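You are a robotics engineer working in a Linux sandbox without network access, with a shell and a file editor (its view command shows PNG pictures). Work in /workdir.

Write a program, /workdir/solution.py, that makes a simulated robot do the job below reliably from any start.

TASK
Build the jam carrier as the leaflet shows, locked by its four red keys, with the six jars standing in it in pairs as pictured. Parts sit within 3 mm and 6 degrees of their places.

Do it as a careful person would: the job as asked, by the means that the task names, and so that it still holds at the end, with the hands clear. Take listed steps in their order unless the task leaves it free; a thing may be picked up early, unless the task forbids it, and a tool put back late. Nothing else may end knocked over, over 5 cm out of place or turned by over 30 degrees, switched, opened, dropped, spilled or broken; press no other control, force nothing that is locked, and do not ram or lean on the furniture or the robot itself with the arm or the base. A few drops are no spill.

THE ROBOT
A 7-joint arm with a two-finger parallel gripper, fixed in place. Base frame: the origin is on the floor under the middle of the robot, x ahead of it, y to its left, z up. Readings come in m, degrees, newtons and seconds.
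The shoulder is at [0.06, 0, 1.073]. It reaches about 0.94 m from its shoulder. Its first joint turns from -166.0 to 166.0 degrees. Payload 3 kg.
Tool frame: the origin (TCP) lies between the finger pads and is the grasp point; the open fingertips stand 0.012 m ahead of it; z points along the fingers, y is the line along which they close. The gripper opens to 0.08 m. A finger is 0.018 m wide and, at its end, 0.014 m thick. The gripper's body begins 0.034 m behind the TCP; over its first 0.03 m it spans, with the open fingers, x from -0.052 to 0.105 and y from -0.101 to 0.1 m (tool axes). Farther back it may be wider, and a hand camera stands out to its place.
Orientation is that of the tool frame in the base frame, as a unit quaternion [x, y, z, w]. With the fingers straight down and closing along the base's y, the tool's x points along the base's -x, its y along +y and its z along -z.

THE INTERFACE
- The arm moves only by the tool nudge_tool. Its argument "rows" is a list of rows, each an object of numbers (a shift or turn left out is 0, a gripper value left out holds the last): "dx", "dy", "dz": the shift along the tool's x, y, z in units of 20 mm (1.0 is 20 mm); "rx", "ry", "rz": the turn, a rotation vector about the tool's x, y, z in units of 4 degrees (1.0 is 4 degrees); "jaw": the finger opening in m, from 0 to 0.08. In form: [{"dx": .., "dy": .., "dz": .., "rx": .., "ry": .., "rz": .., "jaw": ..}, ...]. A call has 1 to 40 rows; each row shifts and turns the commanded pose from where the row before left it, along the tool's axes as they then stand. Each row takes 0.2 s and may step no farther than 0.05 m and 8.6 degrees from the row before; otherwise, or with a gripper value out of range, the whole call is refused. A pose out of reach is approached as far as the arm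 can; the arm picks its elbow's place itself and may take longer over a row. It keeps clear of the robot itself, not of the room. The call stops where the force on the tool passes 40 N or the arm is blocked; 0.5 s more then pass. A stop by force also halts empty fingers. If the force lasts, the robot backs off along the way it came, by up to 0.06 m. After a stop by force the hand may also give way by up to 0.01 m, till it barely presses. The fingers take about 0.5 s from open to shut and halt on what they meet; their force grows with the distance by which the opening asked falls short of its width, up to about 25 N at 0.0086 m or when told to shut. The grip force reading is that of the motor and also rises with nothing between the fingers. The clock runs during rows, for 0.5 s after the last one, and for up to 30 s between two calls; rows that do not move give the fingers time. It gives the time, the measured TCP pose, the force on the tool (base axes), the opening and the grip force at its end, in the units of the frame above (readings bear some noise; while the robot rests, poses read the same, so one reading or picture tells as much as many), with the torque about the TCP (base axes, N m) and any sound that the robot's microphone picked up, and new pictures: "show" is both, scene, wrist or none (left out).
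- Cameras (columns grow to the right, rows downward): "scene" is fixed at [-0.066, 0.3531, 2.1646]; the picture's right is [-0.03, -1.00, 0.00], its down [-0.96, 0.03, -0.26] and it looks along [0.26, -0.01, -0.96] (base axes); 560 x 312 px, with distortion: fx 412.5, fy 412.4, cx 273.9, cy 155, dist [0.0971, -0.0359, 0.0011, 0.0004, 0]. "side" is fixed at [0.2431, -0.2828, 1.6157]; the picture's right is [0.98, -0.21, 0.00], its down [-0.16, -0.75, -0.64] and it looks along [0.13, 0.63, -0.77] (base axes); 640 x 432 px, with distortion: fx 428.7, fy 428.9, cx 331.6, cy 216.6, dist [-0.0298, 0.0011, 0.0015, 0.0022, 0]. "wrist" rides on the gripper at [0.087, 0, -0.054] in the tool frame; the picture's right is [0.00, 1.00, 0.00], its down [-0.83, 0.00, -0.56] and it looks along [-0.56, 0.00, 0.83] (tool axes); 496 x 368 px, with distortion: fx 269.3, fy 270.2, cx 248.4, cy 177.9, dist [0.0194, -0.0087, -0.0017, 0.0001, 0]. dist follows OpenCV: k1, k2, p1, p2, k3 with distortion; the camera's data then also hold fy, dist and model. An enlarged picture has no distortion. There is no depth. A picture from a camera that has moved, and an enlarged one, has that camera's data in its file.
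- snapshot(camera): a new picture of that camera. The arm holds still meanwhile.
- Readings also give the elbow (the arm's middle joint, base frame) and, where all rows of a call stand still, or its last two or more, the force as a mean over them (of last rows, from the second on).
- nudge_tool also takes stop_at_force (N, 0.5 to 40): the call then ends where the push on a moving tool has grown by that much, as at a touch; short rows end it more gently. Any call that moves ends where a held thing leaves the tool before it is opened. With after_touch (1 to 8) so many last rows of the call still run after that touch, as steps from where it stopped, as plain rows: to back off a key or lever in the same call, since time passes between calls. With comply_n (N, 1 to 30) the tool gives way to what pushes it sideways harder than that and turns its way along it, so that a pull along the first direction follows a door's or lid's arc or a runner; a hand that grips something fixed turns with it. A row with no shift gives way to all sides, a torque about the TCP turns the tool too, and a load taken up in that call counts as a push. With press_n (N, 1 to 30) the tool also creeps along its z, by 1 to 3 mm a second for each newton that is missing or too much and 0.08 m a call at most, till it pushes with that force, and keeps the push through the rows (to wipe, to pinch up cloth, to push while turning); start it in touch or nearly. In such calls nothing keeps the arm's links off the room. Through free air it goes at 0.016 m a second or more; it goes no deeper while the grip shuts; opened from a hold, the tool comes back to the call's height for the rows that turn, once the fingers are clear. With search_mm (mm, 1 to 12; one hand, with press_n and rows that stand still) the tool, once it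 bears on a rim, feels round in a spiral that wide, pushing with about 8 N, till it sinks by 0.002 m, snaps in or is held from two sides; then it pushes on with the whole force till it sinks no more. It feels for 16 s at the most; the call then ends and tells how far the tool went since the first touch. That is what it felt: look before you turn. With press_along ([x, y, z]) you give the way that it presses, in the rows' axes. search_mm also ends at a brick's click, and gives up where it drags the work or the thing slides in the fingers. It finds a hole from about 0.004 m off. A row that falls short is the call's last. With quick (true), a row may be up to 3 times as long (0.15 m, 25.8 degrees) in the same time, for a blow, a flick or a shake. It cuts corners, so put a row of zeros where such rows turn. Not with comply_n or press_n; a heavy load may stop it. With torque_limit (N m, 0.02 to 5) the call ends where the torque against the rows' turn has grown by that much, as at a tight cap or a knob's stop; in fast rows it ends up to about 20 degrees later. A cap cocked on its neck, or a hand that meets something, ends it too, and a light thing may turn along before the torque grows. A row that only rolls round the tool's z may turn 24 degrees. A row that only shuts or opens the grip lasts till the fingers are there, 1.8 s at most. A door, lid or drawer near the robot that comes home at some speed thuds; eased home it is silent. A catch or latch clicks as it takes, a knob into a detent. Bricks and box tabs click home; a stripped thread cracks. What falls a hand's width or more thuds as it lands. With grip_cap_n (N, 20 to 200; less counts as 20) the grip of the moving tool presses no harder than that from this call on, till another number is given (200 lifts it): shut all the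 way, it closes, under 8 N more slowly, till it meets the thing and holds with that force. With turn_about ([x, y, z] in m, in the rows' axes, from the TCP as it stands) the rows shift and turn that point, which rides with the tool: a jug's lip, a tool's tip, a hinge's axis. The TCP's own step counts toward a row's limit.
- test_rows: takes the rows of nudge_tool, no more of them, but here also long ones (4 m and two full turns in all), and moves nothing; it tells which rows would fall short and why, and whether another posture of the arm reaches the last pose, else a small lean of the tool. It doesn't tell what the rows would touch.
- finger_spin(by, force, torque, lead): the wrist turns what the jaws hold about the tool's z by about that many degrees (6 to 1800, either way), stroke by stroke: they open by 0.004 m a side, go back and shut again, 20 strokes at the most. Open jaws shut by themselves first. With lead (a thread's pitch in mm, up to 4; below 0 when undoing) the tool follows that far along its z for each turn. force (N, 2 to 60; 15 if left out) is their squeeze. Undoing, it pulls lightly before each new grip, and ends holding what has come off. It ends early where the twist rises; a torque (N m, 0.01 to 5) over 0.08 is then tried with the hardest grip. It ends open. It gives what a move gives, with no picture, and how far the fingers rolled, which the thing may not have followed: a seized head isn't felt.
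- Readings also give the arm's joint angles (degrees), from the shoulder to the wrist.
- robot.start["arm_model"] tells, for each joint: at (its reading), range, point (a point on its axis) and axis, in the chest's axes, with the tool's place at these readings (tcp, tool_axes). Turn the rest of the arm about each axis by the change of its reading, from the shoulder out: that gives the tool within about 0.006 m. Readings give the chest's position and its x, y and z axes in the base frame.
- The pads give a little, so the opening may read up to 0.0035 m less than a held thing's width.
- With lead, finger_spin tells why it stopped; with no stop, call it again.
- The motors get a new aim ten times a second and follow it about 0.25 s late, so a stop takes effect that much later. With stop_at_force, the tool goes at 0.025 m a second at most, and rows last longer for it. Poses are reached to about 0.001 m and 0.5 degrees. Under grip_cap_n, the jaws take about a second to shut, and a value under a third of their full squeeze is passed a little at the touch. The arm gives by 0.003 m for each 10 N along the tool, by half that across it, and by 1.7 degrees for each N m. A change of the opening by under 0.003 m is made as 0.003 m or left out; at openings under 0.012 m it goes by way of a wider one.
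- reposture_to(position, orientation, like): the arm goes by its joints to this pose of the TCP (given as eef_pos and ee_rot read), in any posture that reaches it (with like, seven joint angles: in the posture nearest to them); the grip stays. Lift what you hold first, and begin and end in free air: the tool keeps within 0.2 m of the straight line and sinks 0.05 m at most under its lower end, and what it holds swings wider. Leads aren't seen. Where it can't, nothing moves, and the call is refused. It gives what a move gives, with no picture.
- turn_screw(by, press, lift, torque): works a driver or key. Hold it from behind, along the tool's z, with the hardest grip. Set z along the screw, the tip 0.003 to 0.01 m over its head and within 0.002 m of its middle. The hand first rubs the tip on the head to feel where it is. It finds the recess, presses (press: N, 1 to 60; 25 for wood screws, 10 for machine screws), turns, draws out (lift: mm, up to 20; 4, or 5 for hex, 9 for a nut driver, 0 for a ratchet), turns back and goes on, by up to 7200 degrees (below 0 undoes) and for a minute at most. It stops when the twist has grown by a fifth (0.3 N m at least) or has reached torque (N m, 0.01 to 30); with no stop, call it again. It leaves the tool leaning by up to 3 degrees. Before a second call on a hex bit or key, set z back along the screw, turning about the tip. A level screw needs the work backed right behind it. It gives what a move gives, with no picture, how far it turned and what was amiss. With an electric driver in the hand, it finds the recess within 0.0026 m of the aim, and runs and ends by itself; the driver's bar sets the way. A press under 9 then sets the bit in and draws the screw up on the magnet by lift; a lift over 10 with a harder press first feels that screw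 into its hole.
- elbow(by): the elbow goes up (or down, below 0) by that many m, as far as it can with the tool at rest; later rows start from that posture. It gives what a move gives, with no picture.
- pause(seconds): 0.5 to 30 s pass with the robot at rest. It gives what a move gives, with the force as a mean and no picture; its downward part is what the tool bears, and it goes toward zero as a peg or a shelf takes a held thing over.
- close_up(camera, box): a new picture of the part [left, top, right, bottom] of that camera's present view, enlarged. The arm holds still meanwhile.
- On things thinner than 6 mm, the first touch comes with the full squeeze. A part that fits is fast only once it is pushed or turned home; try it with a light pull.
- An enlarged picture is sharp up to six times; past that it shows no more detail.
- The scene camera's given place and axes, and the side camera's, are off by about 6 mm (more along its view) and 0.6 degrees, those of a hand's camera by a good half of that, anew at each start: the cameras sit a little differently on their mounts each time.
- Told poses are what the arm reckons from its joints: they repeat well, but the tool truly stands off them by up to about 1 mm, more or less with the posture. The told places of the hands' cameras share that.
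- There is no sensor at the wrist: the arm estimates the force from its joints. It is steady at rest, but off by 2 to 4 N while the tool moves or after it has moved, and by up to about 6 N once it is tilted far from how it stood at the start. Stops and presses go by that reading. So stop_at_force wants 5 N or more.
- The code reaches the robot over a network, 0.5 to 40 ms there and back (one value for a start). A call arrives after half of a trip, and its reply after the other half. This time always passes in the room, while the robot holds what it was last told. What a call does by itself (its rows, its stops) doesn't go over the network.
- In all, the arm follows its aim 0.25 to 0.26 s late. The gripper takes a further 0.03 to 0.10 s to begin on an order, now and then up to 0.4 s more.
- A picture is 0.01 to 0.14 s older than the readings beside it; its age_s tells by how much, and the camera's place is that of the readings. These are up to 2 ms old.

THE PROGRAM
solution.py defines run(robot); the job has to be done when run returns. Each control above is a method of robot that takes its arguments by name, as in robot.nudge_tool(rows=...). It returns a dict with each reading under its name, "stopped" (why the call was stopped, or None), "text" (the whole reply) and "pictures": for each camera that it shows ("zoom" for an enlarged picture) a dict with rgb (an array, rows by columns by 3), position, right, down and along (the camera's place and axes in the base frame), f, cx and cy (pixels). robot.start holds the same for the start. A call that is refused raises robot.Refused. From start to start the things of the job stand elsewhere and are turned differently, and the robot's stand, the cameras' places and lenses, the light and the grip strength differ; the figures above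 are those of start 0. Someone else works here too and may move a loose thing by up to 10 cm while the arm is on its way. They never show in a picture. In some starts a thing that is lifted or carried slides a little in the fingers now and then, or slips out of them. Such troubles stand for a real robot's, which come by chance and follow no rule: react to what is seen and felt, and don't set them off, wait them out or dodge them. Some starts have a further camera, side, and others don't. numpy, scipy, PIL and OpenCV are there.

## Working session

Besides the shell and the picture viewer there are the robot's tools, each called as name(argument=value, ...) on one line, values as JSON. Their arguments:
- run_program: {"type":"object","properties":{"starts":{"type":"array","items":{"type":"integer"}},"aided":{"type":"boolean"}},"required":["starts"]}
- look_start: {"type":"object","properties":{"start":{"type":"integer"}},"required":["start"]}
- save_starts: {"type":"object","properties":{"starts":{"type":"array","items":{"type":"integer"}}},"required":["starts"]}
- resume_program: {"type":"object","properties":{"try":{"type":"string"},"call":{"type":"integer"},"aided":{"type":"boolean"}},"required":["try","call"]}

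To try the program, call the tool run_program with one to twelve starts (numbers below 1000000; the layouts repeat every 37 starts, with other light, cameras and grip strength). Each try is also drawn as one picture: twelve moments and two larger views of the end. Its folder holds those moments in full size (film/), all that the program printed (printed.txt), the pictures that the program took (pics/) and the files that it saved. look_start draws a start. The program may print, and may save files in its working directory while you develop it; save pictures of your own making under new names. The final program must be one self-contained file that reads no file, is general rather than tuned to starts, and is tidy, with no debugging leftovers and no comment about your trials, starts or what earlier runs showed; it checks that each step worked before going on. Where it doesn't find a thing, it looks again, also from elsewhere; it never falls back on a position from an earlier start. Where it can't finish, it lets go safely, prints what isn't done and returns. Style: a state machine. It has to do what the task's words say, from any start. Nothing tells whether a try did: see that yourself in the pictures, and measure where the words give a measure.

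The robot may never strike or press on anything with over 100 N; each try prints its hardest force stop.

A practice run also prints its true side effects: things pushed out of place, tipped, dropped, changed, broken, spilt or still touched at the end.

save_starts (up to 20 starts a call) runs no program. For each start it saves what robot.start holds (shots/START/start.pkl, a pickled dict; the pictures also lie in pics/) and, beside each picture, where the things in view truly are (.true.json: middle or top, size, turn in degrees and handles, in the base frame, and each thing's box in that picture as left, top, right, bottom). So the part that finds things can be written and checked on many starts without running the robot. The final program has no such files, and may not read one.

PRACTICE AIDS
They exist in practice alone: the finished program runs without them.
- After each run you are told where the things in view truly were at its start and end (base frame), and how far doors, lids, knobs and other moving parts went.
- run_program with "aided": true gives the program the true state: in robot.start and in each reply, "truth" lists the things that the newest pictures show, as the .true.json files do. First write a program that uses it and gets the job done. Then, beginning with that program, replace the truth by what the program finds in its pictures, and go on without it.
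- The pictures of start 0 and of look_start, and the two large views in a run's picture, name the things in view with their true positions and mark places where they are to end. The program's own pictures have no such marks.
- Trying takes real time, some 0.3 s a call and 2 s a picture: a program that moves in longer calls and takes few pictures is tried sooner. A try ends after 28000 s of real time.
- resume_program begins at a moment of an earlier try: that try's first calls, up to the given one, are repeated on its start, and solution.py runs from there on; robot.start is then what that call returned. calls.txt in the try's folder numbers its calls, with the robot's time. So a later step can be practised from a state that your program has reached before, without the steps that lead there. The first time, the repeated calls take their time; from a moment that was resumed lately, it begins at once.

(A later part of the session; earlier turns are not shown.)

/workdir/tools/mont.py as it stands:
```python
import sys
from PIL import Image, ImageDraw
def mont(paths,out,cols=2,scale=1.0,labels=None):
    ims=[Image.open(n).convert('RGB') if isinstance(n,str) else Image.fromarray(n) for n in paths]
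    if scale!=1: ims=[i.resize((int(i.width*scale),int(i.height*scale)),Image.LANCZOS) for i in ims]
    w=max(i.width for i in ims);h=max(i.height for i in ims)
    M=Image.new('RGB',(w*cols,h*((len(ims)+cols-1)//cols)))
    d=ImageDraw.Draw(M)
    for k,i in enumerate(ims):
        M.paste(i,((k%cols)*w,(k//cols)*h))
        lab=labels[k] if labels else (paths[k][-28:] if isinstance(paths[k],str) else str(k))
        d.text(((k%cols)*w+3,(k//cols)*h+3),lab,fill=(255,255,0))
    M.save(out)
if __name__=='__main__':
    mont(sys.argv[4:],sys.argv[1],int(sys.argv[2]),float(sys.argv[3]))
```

View /workdir/runs/038_start32/film.png

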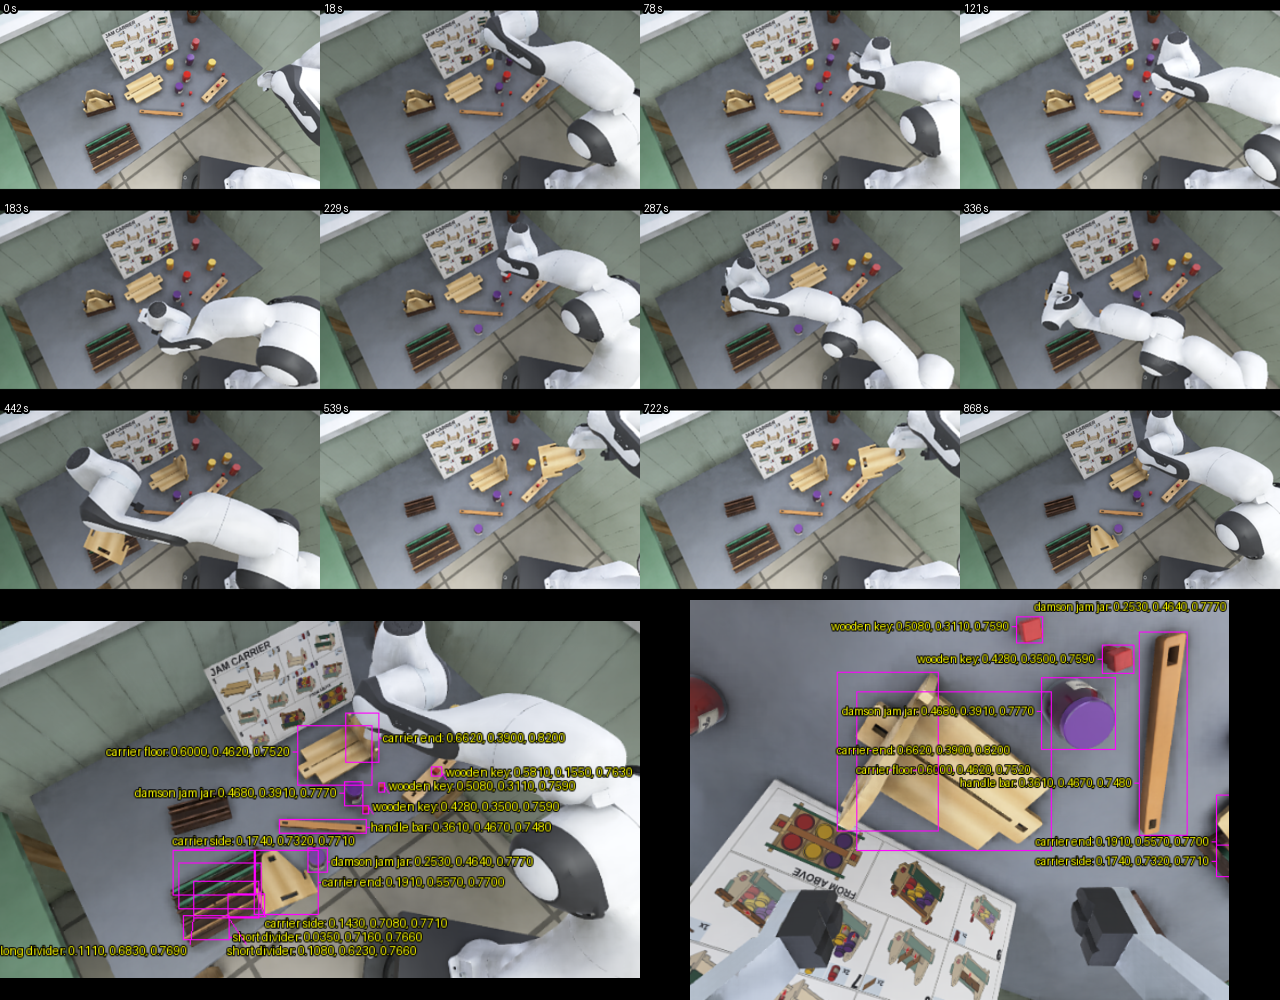

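View /workdir/runs/038_start36/film.png

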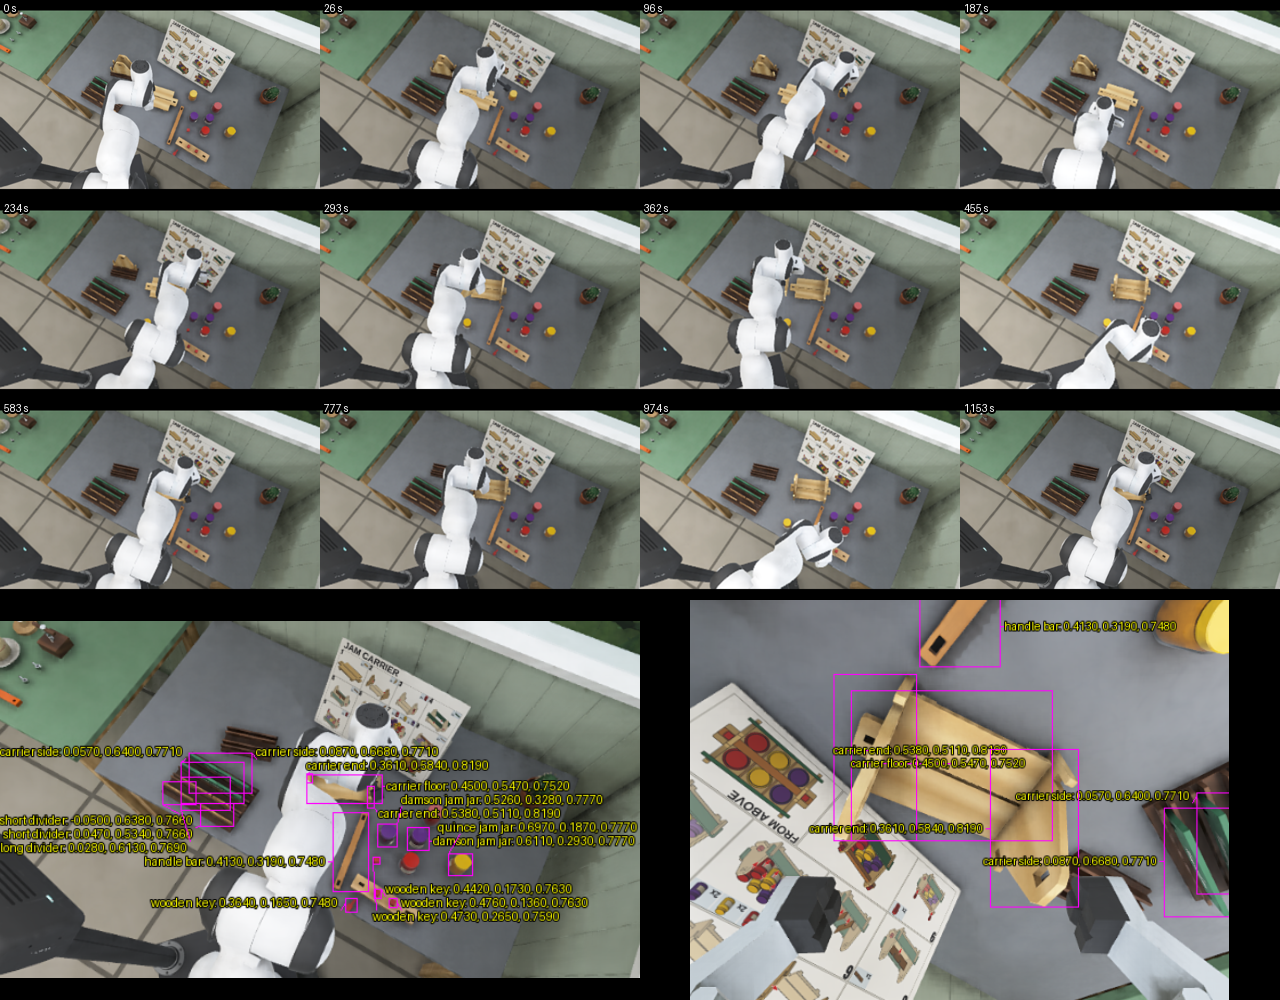

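```bash
cd /workdir; for s in 32 36; do ls runs/038_start$s/pics | grep png | tr '\n' ' ' | sed 's/_wrist.png//g; s/_zoom.png/z/g'; echo; done; sed -n 100,260p runs/038_start36/calls.txt | awk '{printf "%s:%s:%s ", $1,$2,substr($4,1,2)}'
```

```text
000_scene.png 000_side.png 000 002 006 008 011 013 018 021 023 026z 028z 031z 033z 036z 039z 043 044z 046z 053 056 058 061z 063z 065 068 071 072z 074z 079z 082z 087z 092 093z 095z 100z 103z 108z 112 113z 115z 120z 123z 129z 132 133 135 143 148 150 152 153z 155z 161 165 171 175 177 180 184 186 192 193 195 201 214 221 228 230 233 235 238 240 242 248 250 252 255 257 259 261 267 269 271 273 276 278 280 287 289 291 293 295 298 300 306 308 310 312 314 316 318 324 326 329 331 334 336 338 343 345 347 350 352 354 356 362 364 366 368 370 372 374 378z 380z 382 385 
000_scene.png 000_side.png 000 002 005 007 009 012 015 017 020 023z 025z 028z 030z 033 034z 036z 042 045 047 050z 053z 056 058 061 062z 064z 069z 073z 078z 082 083z 085z 093 097 099 102 103z 105z 110 115 121 124 127 130 134 137 139 140z 142z 147 152 158 161 167 170 171 175 181 185 190 193 194 198 205 208 213 219 222 223z 225z 230 234 240 243 245 248 252 255 259 261 263 265z 267z 270 272 274 277z 279z 281 284 286 289 291 293 296 298 302 304 306 308z 310z 313 315 317 319z 321z 323 325 327 330 332 334 336 339 343 345 347 349z 351z 353 355 357 360z 362z 364 366 368 371 373 375 377 379 384 386 388 390z 392z 394 396 398 400z 402z 405 407 409 411 413 415 419 421 425 427 429 431z 433z 435 437 439 441z 443z 446 448 450 452 454 456 459 461 465 467 469 471z 473z 475 477 479 481z 483z 485 487 490 492 494 496 498 500 504 506 508 511z 513z 515 517 519 521z 523z 525 527 529 531 534 536 538 540 544 546 548 550z 552z 554 556 559 561z 563z 565 567 569 571 573 575 578 580 
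100:238.1:nu 101:239.8:nu 102:240.5:nu 103:241.5:nu 104:241.5:sn 105:242.8:nu 106:244.3:nu 107:244.4:sn 108:246.7:nu 109:246.7:sn 110:248.2:nu 111:249.5:nu 112:249.6:sn 113:250.5:nu 114:257.6:nu 115:258.7:nu 116:258.8:sn 117:261.6:nu 118:261.6:sn 119:265.4:nu 120:265.4:sn 121:265.5:cl 122:266.9:nu 123:267.0:cl 124:268.0:nu 125:269.5:nu 126:270.5:nu 127:272.4:nu 128:272.5:sn 129:273.8:nu 130:276.7:nu 131:277.5:nu 132:277.5:sn 133:278.9:nu 134:280.8:nu 135:282.2:nu 136:282.9:nu 137:283.9:nu 138:283.9:sn 139:285.0:nu 140:286.6:nu 141:286.6:sn 142:288.0:nu 143:289.5:nu 144:290.6:nu 145:292.8:nu 146:292.8:sn 147:295.8:nu 148:296.8:nu 149:296.8:sn 150:297.1:sn 151:298.3:nu 152:300.0:nu 153:300.8:nu 154:300.8:sn 155:302.2:nu 156:304.1:nu 157:305.3:nu 158:306.0:nu 159:306.9:nu 160:307.0:sn 161:308.1:nu 162:309.5:nu 163:309.5:sn 164:310.7:nu 165:312.2:nu 166:313.4:nu 167:315.5:nu 168:315.6:sn 169:318.7:nu 170:319.6:nu 171:319.7:sn 172:319.9:sn 173:321.2:nu 174:322.9:nu 175:323.6:nu 176:323.7:sn 177:325.0:nu 178:327.0:nu 179:328.1:nu 180:328.9:nu 181:329.8:nu 182:329.9:sn 183:331.2:nu 184:332.7:nu 185:332.8:sn 186:334.1:nu 187:335.7:nu 188:336.8:nu 189:343.0:nu 190:343.1:sn 191:344.3:nu 192:346.1:nu 193:346.8:nu 194:348.1:nu 195:348.2:sn 196:349.1:nu 197:350.4:nu 198:350.4:sn 199:350.5:cl 200:351.7:nu 201:351.7:cl 202:352.6:nu 203:354.4:nu 204:355.3:nu 205:357.4:nu 206:357.5:sn 207:362.5:nu 208:363.2:nu 209:363.2:sn 210:364.6:nu 211:366.5:nu 212:367.8:nu 213:368.6:nu 214:369.5:nu 215:369.5:sn 216:370.7:nu 217:372.2:nu 218:372.3:sn 219:374.6:nu 220:374.6:sn 221:375.8:nu 222:377.1:nu 223:377.2:sn 224:378.1:nu 225:380.2:nu 226:381.3:nu 227:381.4:sn 228:384.2:nu 229:384.2:sn 230:386.3:nu 231:387.1:nu 232:391.1:nu 233:391.1:sn 234:394.0:nu 235:394.0:sn 236:395.8:nu 237:395.9:sn 238:400.3:nu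 239:400.3:cl 240:403.2:nu 241:403.2:cl 242:408.1:nu 243:408.2:sn 244:411.0:nu 245:411.0:sn 246:412.7:re 247:412.8:sn 248:418.6:nu 249:420.1:nu 250:420.1:cl 251:423.0:nu 252:423.0:cl 253:428.2:nu 254:428.2:sn 255:431.1:nu 256:431.1:sn 257:433.1:nu 258:433.2:sn 259:455.2:nu 260:455.2:sn 
```

```bash
cd /workdir/runs/038_start36/pics && L=$(ls *.png | awk -F_ '$1>=78 && $1<=250'); python /workdir/tools/mont.py /workdir/pics/m.png 8 0.48 $L; cd ../../038_start32/pics;  L=$(ls *.png | awk -F_ '$1>=186 && $1<=300'); python /workdir/tools/mont.py /workdir/pics/m2.png 6 0.62 $L; sed -n 170,290p ../calls.txt | awk '{printf "%s:%s:%s ", $1,$2,substr($4,1,2)}'
```

```text
170:324.2:sn 171:325.6:nu 172:325.6:sn 173:326.5:nu 174:327.6:nu 175:329.3:nu 176:330.3:nu 177:332.4:nu 178:332.4:sn 179:334.0:nu 180:335.5:re 181:336.7:re 182:338.5:re 183:339.4:re 184:340.8:re 185:342.1:re 186:343.1:re 187:345.2:re 188:346.3:re 189:347.1:re 190:347.1:sn 191:348.4:nu 192:350.1:nu 193:351.5:nu 194:353.6:nu 195:354.9:nu 196:355.0:sn 197:355.9:nu 198:357.6:nu 199:358.3:nu 200:361.0:re 201:362.9:re 202:364.1:nu 203:364.1:sn 204:366.9:nu 205:366.9:sn 206:380.8:nu 207:380.8:sn 208:382.8:re 209:382.8:sn 210:385.6:nu 211:387.1:nu 212:387.2:sn 213:389.2:nu 214:389.2:sn 215:391.2:nu 216:391.2:sn 217:419.0:nu 218:419.7:nu 219:421.3:re 220:422.7:re 221:422.8:sn 222:425.7:nu 223:425.8:sn 224:440.1:nu 225:440.1:sn 226:442.1:re 227:442.1:sn 228:444.1:nu 229:444.1:sn 230:446.4:nu 231:446.4:sn 232:448.4:nu 233:448.4:sn 234:476.7:nu 235:477.4:nu 236:479.0:re 237:480.9:re 238:480.9:sn 239:483.8:nu 240:483.8:sn 241:498.9:nu 242:499.0:sn 243:501.5:re 244:501.5:sn 245:504.3:nu 246:504.3:sn 247:507.1:nu 248:507.1:sn 249:509.8:nu 250:509.9:sn 251:538.7:nu 252:539.4:nu 253:540.8:re 254:542.7:re 255:544.2:nu 256:544.2:sn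 257:547.0:nu 258:547.1:sn 259:561.0:nu 260:561.1:sn 261:563.6:re 262:563.6:sn 263:565.6:nu 264:565.6:sn 265:568.4:nu 266:568.4:sn 267:570.4:nu 268:570.5:sn 269:600.6:nu 270:601.4:nu 271:603.0:re 272:604.3:re 273:604.4:sn 274:607.2:nu 275:607.2:sn 276:621.4:nu 277:621.4:sn 278:624.0:re 279:624.0:sn 280:626.8:nu 281:626.8:sn 282:629.5:nu 283:629.6:sn 284:631.7:nu 285:631.8:sn 286:661.0:nu 287:661.7:nu 288:663.3:re 289:664.5:re 290:664.5:sn 
```

View /workdir/pics/m.png

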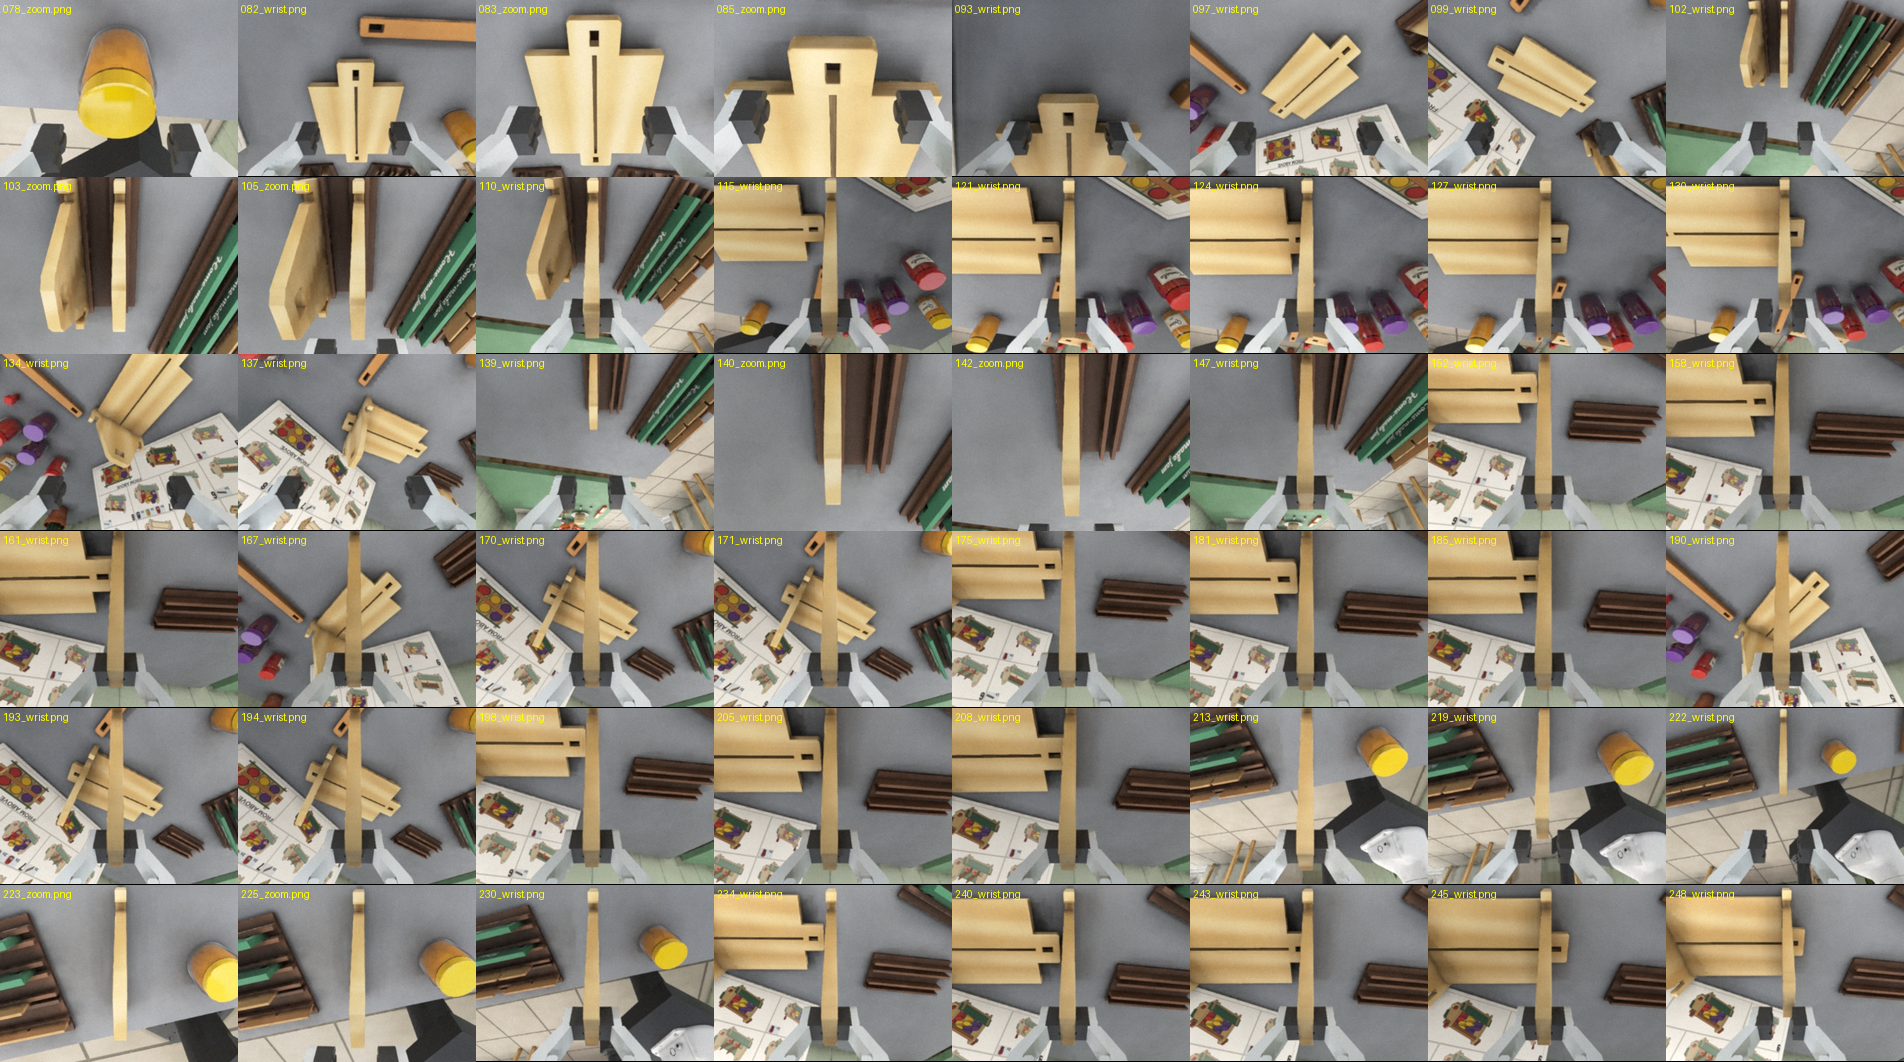

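View /workdir/pics/m2.png

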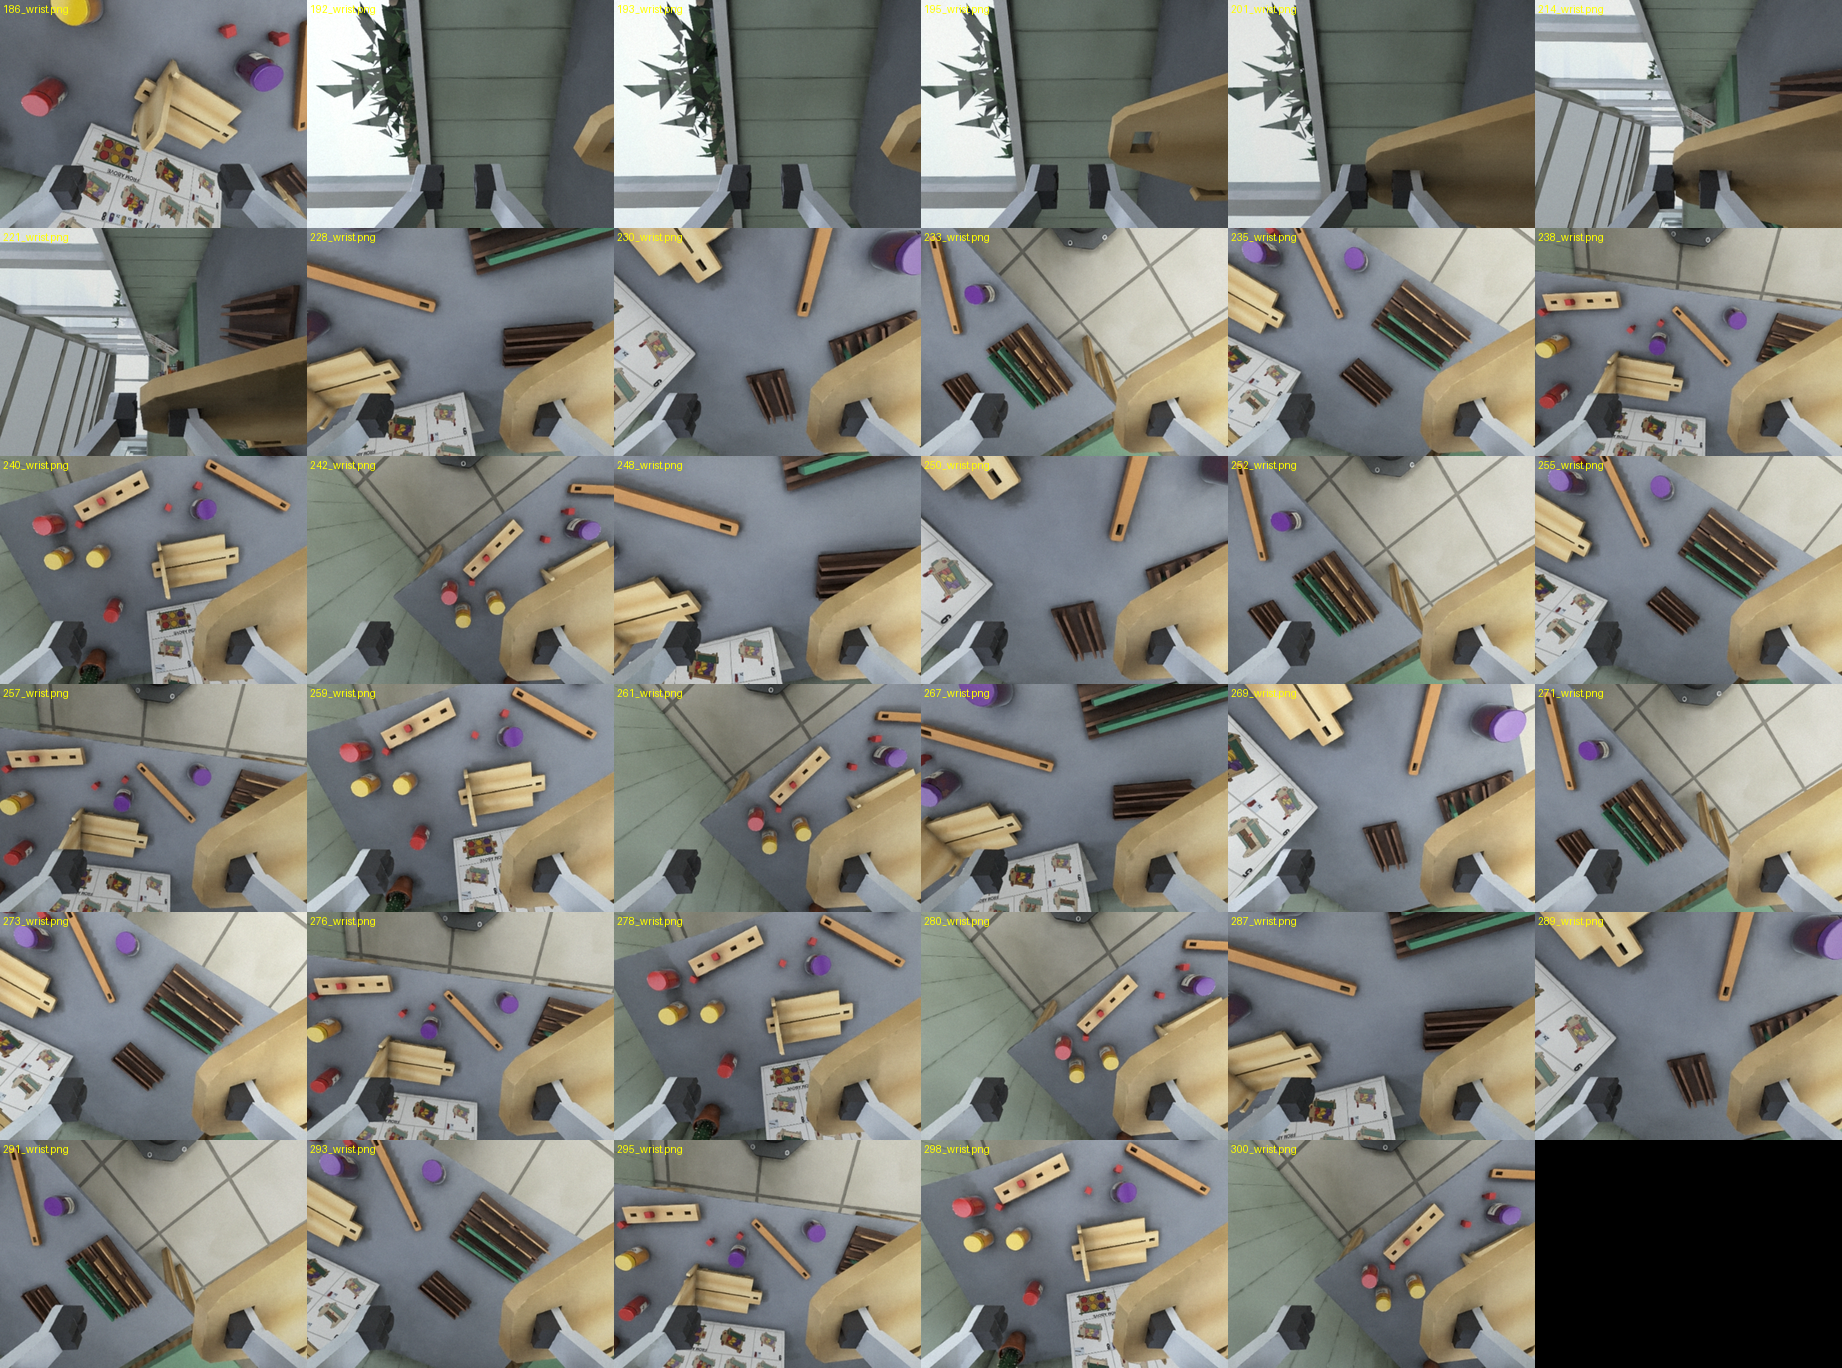

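```bash
cd /workdir && sed -n 1,105p src/d_world.py
```

```text
# ---------------------------------------------------------------- the things

UPRIGHT = np.eye(4)
BOTH_WAYS = (UPRIGHT, spin(Z, 180))


def grasp(x, z, lean=0.0, back=0.0):
    """The tool's pose on a part, closing along the part's y. A positive lean lifts the camera."""
    return shift(x, 0, z) @ DOWN @ spin(Y, lean) @ shift(0, 0, -back)


def tip_depth(lean):
    """How far the fingertips reach below the TCP."""
    return 9 * np.sin(np.radians(abs(lean))) + 12 * np.cos(np.radians(lean))


def resting(shape, turn):
    """The pose of a shape that lies on the table, turned so."""
    return shifted(turn, -apply(turn, shape.corners)[:, 2].min() * Z)


# A way for the hand to a part: the number of the part's pose, and how much of the way runs along the fingers, not upright.
Access = collections.namedtuple('Access', 'number back', defaults=(0, 0))
# A grasp with its cost, the width of what it grips and how much wider the fingers open. The planner adds `pick` and `drop`.
Hold = collections.namedtuple('Hold', 'cost pose width room pick drop', defaults=(14, Access(), Access()))
Slot = collections.namedtuple('Slot', 'rack y width lean', defaults=[0])


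class Kind:
    """A sort of thing: how it looks, the grasps that build it in and the hand's span round it.

    `rests` are the ways it can be put down, the handiest first; `regrips` are further grasps to turn it from one to another.
    `double` is a turn after which it looks nearly the same.
    """

    def __init__(self, name, shape, colour, count=1, grasps=(), regrips=(), rests=(), period=180, sight=None, span=(0, 0),
                 double=None):
        self.name, self.shape, self.colour, self.count, self.sight = name, shape, colour, count, sight or shape
        self.grasps, self.regrips, self.period, self.double = list(grasps), list(regrips), period, double
        self.rests = [UPRIGHT] + [resting(shape, turn) for turn in rests]
        self.reach = np.array([(x, y, 0) for x in (-1, 0, 1) for y in (-1, 0, 1)]) * np.r_[span, 0]
        self.turns = [spin(Z, a) for a in range(0, 360, max(period, 10))]


ON_EDGE, ON_FACE, ON_HEAD = spin(Y, 90), spin(X, 90), spin(X, 180)
KEY_GRASPS = [Hold(cost, grasp(x, z, lean), 16) for cost, x, z, lean in (
    (0, -5, 35, 0), (0.3, -6, 35, -20), (0.5, -8, 38, -41), (0.5, -10, 38, -38), (1, -10.5, 38, -42), (1, 0, 41, 0),
    (1, 3, 35, 25), (1.5, 8, 37, 45), (1, -10, 33, -60), (1, -8, 30, -75), (1.5, -7, 30, -90), (2, 10, 33, 60), (2, 7, 30, 90))]
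KEY_REGRIPS = [Hold(hold.cost + 1, spin(Z, 90) @ hold.pose, 16) for hold in KEY_GRASPS + [
    Hold(cost, grasp(x, z, lean), 16) for cost, x, z, lean in ((2, -9.5, 8, -118), (3, 9.5, 7, 143), (2, 0, 8, 180))]] + [
    Hold(4 + back / 4, spin(Z, turn) @ grasp(0, 29, lean, back), 16, 10)
    for turn in (0, 90) for lean in range(-160, 181, 20) for back in (5.5, 9, 12)] + [
    Hold(6 + abs(lean) / 30, shift(0, 0, 19) @ spin(Z, turn) @ inv(ON_FACE) @ way @ grasp(0, tip_depth(lean) - 6, lean), 38)
    for turn in (0, 90) for way in BOTH_WAYS for lean in (0, 25, -25, 45, -45)]
JAR_GRASPS = [Hold(abs(lean) / 15, grasp(0, 72, lean, abs(lean) / 20), 45) for lean in (0, 8, 15, -15, 22, 30, -30, 45, -45)]
JAR_REGRIPS = [Hold(2 + abs(abs(lean) - 50) / 20, grasp(0, z, lean, 5), 52)
               for z, lean in ((47, 45), (47, -45), (45, 60), (45, -60), (45, 75), (25, 135), (25, -135))] + [
    Hold(7, grasp(0, z, lean, 7), 52, 10) for z in (22, 42) for lean in (70, 90, 110, -70, -90, -110)] + [
    Hold(10, shift(0, 0, 37) @ inv(ON_EDGE) @ spin(Z, turn) @ grasp(0, 4), 74, 6) for turn in (90, -90)]
END_GRASPS = [Hold(abs(lean) / 8, grasp(0, 152, lean), 10) for lean in (0, 10, -10, 20, -20, 30, -30, 45, -45, 60, -60)]
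END_REGRIPS = [Hold(y, shift(0, y, 151.75) @ inv(ON_FACE) @ turn @ DOWN, 14.5, 3.2) for y in (8.5, 11) for turn in BOTH_WAYS]
BAR_GRASPS = [Hold(abs(lean + 18) / 10, grasp(-20, 15, lean, abs(lean) / 10), 20) for lean in (-18, -10, 0, 15, 30)]
ROLLED = shift(0, 0, 8) @ inv(ON_FACE) @ shift(0, 0, -8)
BAR_REGRIPS = [Hold(3 + abs(lean) / 10, ROLLED @ grasp(x, 16, lean, abs(lean) / 10), 16) for x in (0, 30) for lean in (0, 20, -20, 40)]


def plate(name, shape, colour, count, grasps):
    """A kind of thin plate. One that lies flat is taken by its edges, stood on end in the rack and then taken by its faces."""
    length, half, height = shape.high
    flip = shift(0, 0, height) @ ON_HEAD
    faces = [Hold(3 + 2 * abs(share) + abs(lean - 45) / 30, grasp(share * length, height - 5, lean), 2 * half)
             for share in (0, 0.3, -0.3, 0.7, -0.7) for lean in (60, 45, 30, 0, -20)]
    edges = [Hold(4 + abs(share - 0.15) + abs(lean) / 30 + up / 5, side @ shift(0, 0, height / 2) @ inv(ON_FACE)
                  @ grasp(share * length, up - half + tip_depth(lean), lean), height, 10)
             for side in (UPRIGHT, flip @ spin(Z, 180)) for share in (0.15, -0.15, 0.6, -0.6)
             for lean in (0, 20, -20, 40, -40) for up in (-3, 1, 2)]
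    return Kind(name, shape, colour, count, [Hold(cost, hold, 2 * half) for cost, hold in grasps],
                faces + [hold._replace(pose=flip @ hold.pose) for hold in faces] + edges, [ON_EDGE, ON_FACE], double=flip)


CARRIER_FLOOR = Kind('floor', FLOOR, 'wood', 1, [Hold(0, grasp(x, 20) @ turn, 48) for x in (-111, 111) for turn in BOTH_WAYS])
CARRIER_END = Kind('end', END, 'wood', 2, END_GRASPS, END_REGRIPS, [ON_FACE])
CARRIER_SIDE = plate('side', SIDE, 'green', 2, [(abs(x + 33) / 20 + abs(lean) / 8, grasp(x, 38, lean))
                                                for x in (-33, -10, 15) for lean in (0, 15, -15)])
LONG_DIVIDER = plate('long divider', LONG, 'wood', 1, [(abs(x - 22) / 4, grasp(x, 35)) for x in (20, 22, 24)])
SHORT_DIVIDER = plate('short divider', SHORT, 'wood', 2, [(0, grasp(x, 39, lean)) for x in (35, 38, 41) for lean in (38, 42, 46, 50)])
HANDLE_BAR = Kind('bar', BAR, 'wood', 1, BAR_GRASPS, BAR_REGRIPS, [ON_FACE], span=(55, 105), double=ROLLED)
HANDLE_BAR.turns += [turn @ resting(BAR, ON_HEAD) for turn in BOTH_WAYS]
RED_KEY = Kind('key', KEY, 'red', 4, KEY_GRASPS, KEY_REGRIPS, [ON_EDGE, ON_FACE, ON_HEAD], span=(50, 50), double=spin(Z, 90))
JARS = [Kind(name + ' jar', JAR, colour, 2, JAR_GRASPS, JAR_REGRIPS, [ON_EDGE, ON_HEAD], period=1, sight=LID,
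             double=shift(*2 * LID.middle) @ ON_HEAD) for name, colour in (('damson', 'purple'), ('quince', 'yellow'), ('tomato', 'red'))]
RACK_OF_ENDS = Kind('rack of the ends', END_RACK, 'brown')
RACK_OF_SIDES = Kind('rack of the sides', SIDE_RACK, 'brown')
KEY_BLOCK = Kind('key block', BLOCK, 'wood')
STANDING_LEAFLET = Kind('leaflet', LEAFLET, 'paper', period=360)
KINDS = [CARRIER_FLOOR, RACK_OF_SIDES, RACK_OF_ENDS, *JARS, KEY_BLOCK, HANDLE_BAR, STANDING_LEAFLET, RED_KEY]
RACKED = {RACK_OF_ENDS: [(CARRIER_END, 0, -25), (CARRIER_END, 0, 25)],
          RACK_OF_SIDES: [(CARRIER_SIDE, 0, 20), (CARRIER_SIDE, 0, 60), (LONG_DIVIDER, 0, -20),
                          (SHORT_DIVIDER, -71, -60), (SHORT_DIVIDER, 71, -60)]}
PLATES = (CARRIER_SIDE, LONG_DIVIDER, SHORT_DIVIDER)
SLOTS = [Slot(RACK_OF_ENDS, -25, 11), Slot(RACK_OF_ENDS, 25, 11), Slot(RACK_OF_SIDES, 60, 9), Slot(RACK_OF_SIDES, 20, 9),
         Slot(RACK_OF_SIDES, -20, 5), Slot(RACK_OF_SIDES, -60, 5)]
```

```bash
cd /workdir && grep -n "^class Fit" -A135 src/b_vision.py
```

```text
189:class Fit:
190-    """A shape's pose from its edges in some pictures.
191-
192-    The first guess is trusted to within `slack`: three shifts and three turns in the axes of `frame`.
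193-    `support` tells what share of the outline was found, and `latest` what share in the last picture.
194-    Edges count most where the shape's colour is beside them, except those of a jar, which is of clear glass.
195-    """
196-
197-    def __init__(self, shape, guess, pictures, slack, frame=None, others=(), colour=None):
198-        self.shape, self.pictures, self.others, self.colour = shape, pictures, others, None if shape is JAR else colour
199-        self.frame = guess @ shift(*shape.middle) if frame is None else frame
200-        self.within = inv(self.frame) @ guess
201-        self.slack = np.array(slack, float)
202-        self.six = np.zeros(6)
203-        self.support, self.latest, self.seen = 0.0, 0.0, 0
204-        self._scan()
205-        for spreads in ((1.0, 0.8, 0.6), (0.6, 0.45, 0.45)):
206-            edges = [e.read(self.colour) for e in self._edges(4.0)]
207-            for spread in spreads if edges else ():
208-                self._refine(edges, spread)
209-
210-    @property
211-    def pose(self):
212-        return self._at(self.six)
213-
214-    def _at(self, six):
215-        return self.frame @ motion(six) @ self.within
216-
217-    def _edges(self, spacing):
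218-        edges = [Edges(p, self.shape, self.pose, self.others, spacing) for p in self.pictures]
219-        return [e for e in edges if e.count > 3]
220-
221-    def _scan(self):
222-        """Tries many poses within the slack, in ever smaller clouds round the best."""
223-        random = np.random.default_rng(0)
224-        lever = np.r_[1, 1, 1, np.full(3, np.radians(self.shape.radius))]
225-        width = np.max(self.slack * lever)
226-        leaders = np.zeros((1, 6))
227-        while width > 0.6:
228-            edges = self._edges(4.0)
229-            total = sum(e.count for e in edges)
230-            if not edges:
231-                return
232-            if total > 240:
233-                edges = self._edges(total / 50)
234-            count = 2000 if len(leaders) == 1 else 900
235-            cloud = random.normal(size=(count, 6)) * np.minimum(self.slack, width / lever)
236-            trials = np.vstack([leaders, np.resize(leaders, (count, 6)) + cloud])
237-            width /= 3
238-            poses = self._at(trials)
239-            score = sum(e.nearness(poses, self.colour, width) for e in edges) / sum(e.count for e in edges)
240-            score -= 0.004 * ((trials / self.slack) ** 2).sum(1)
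241-            leaders = []
242-            while len(leaders) < 20 and score.max() > -np.inf:
243-                leaders.append(trials[score.argmax()])
244-                score[np.linalg.norm((trials - leaders[-1]) * lever, axis=1) < 1.5 * width] = -np.inf
245-            self.six = leaders[0]
246-
247-    def _refine(self, edges, spread):
248-        H, g = np.diag(self.slack ** -2.0), -self.six / self.slack ** 2
249-        merits = []
250-        for e in edges:
251-            predicted, J = slopes(lambda d: e.predicted(self._at(self.six + d)))
252-            found, merit = e.match(predicted, spread)
253-            weight = merit / (0.8 ** 2 + (0.5 * e.scale) ** 2)
254-            H, g = H + J.T @ (J * weight[:, None]), g + J.T @ (weight * (found - predicted))
255-            merits.append(merit[e.outline])
256-        self.six = self.six + np.linalg.solve(H, g)
257-        self.latest = merits[-1].sum() / max(len(merits[-1]), 1)
258-        merits = np.concatenate(merits)
259-        self.support, self.seen = merits.sum() / max(len(merits), 1), len(merits)
260-
261-
262-class Search:
263-    """Looks for a shape of some colour anywhere on a round patch of the table.
264-
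265-    `known` lists the things found so far as shape, pose and colour: what they cover tells nothing.
266-    """
267-
268-    def __init__(self, pictures, colour, known, middle, radius):
269-        self.pictures, self.colour, self.middle, self.radius = pictures, colour, np.asarray(middle, float), radius
270-        self.known = [(shape, T) for shape, T, _ in known]
271-        self.random = np.random.default_rng(0)
272-        self.evidence = []
273-        for p in pictures:
274-            own = p.colour(colour)
275-            blind = p.silhouette(p.in_front + [(s, T) for s, T, c in known if c in (colour, 'paper')], 2)
276-            blind |= p.silhouette(self.known) & (own < 0.5)
277-            blind[[0, -1]] = blind[:, [0, -1]] = True
278-            self.evidence.append((2 * own - 1) * ~blind)
279-
280-    def _seeds(self, heights):
281-        """As many places as heights are given: where the colour shows, if it is so high over the table. None if it shows nowhere."""
282-        rays = [(p.camera[:3, 3], p.ray(np.argwhere(evidence > 0.3)[:, ::-1])) for p, evidence in zip(self.pictures, self.evidence)]
283-        rays = np.vstack([np.c_[np.broadcast_to(eye, ways.shape), ways][ways[:, 2] < -0.05] for eye, ways in rays])
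284-        if not len(rays):
285-            return []
286-        rays = self.random.choice(rays, (40, len(heights)))
287-        places = rays[..., :3] + rays[..., 3:] * ((self.middle[2] + heights - rays[..., 2]) / rays[..., 5])[..., None]
288-        places = places[np.linalg.norm((places - self.middle)[..., :2], axis=2) < self.radius]
289-        return np.resize(places, (len(heights), 3)) if len(places) else []
290-
291-    def _overlap(self, skin, trials):
292-        """For each trial pose: the share of the surface that shows in the colour less the share that shows outside it."""
293-        turns, places = trials[:, :3, :3].transpose(0, 2, 1), trials[:, :3, 3]
294-        points, normals = skin[:, :3] @ turns + places[:, None], skin[:, 3:] @ turns
295-        score = np.zeros(len(trials))
296-        for p, evidence in zip(self.pictures, self.evidence):
297-            facing = (normals @ unit(p.camera[:3, 3] - places)[..., None])[..., 0].clip(0)
298-            score += (sample(evidence, p.project(points)) * facing).mean(1)
299-        possible = (np.linalg.norm((places - self.middle)[:, :2], axis=1) < self.radius) & (points[..., 2].min(1) > self.middle[2] - 3)
300-        return np.where(possible, 2 * score, -np.inf)
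301-
302-    def _outline(self, rim, trials, blur):
303-        """For each trial pose: the share of its edges that lie on like edges of the pictures."""
304-        turns, places = trials[:, :3, :3].transpose(0, 2, 1), trials[:, :3, 3]
305-        points, score = rim[:, :3] @ turns + places[:, None], np.zeros(len(trials))
306-        for p in self.pictures:
307-            view = p.camera[:3, 3] - places
308-            first, second = [(rim[:, k:k + 3] @ turns @ view[..., None])[..., 0] > 0 for k in (6, 9)]
309-            pixels = p.project(points)
310-            step = p.project(points + rim[:, 3:6] @ turns) - pixels
311-            weight = np.where(first != second, 1, 0.5 * first * (rim[:, 12] == 0)) * np.linalg.norm(step, axis=2)
312-            spread = np.hypot(blur * p.f[0] / np.linalg.norm(view, axis=1, keepdims=True), 0.9)
313-            near = p.near_edge(self.colour, pixels, heading(step.T).T + 90, spread) * p.shows(pixels)
314-            score += (near * weight).sum(1) / weight.sum(1).clip(1)
315-        return score
316-
317-    def guesses(self, shape, rest, period, most, tumbled):
318-        """The likeliest poses of the shape resting so on the table or, if tumbled, tilted from that and lying on anything.
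319-
320-        Many random poses each climb toward a better match in ever smaller steps, and the worst are dropped on the way.
321-        """
322-        def rate(poses, blur):
323-            poses = poses.astype(np.float32)
324-            return self._overlap(skin, poses) + self._outline(rim, poses, blur)
```

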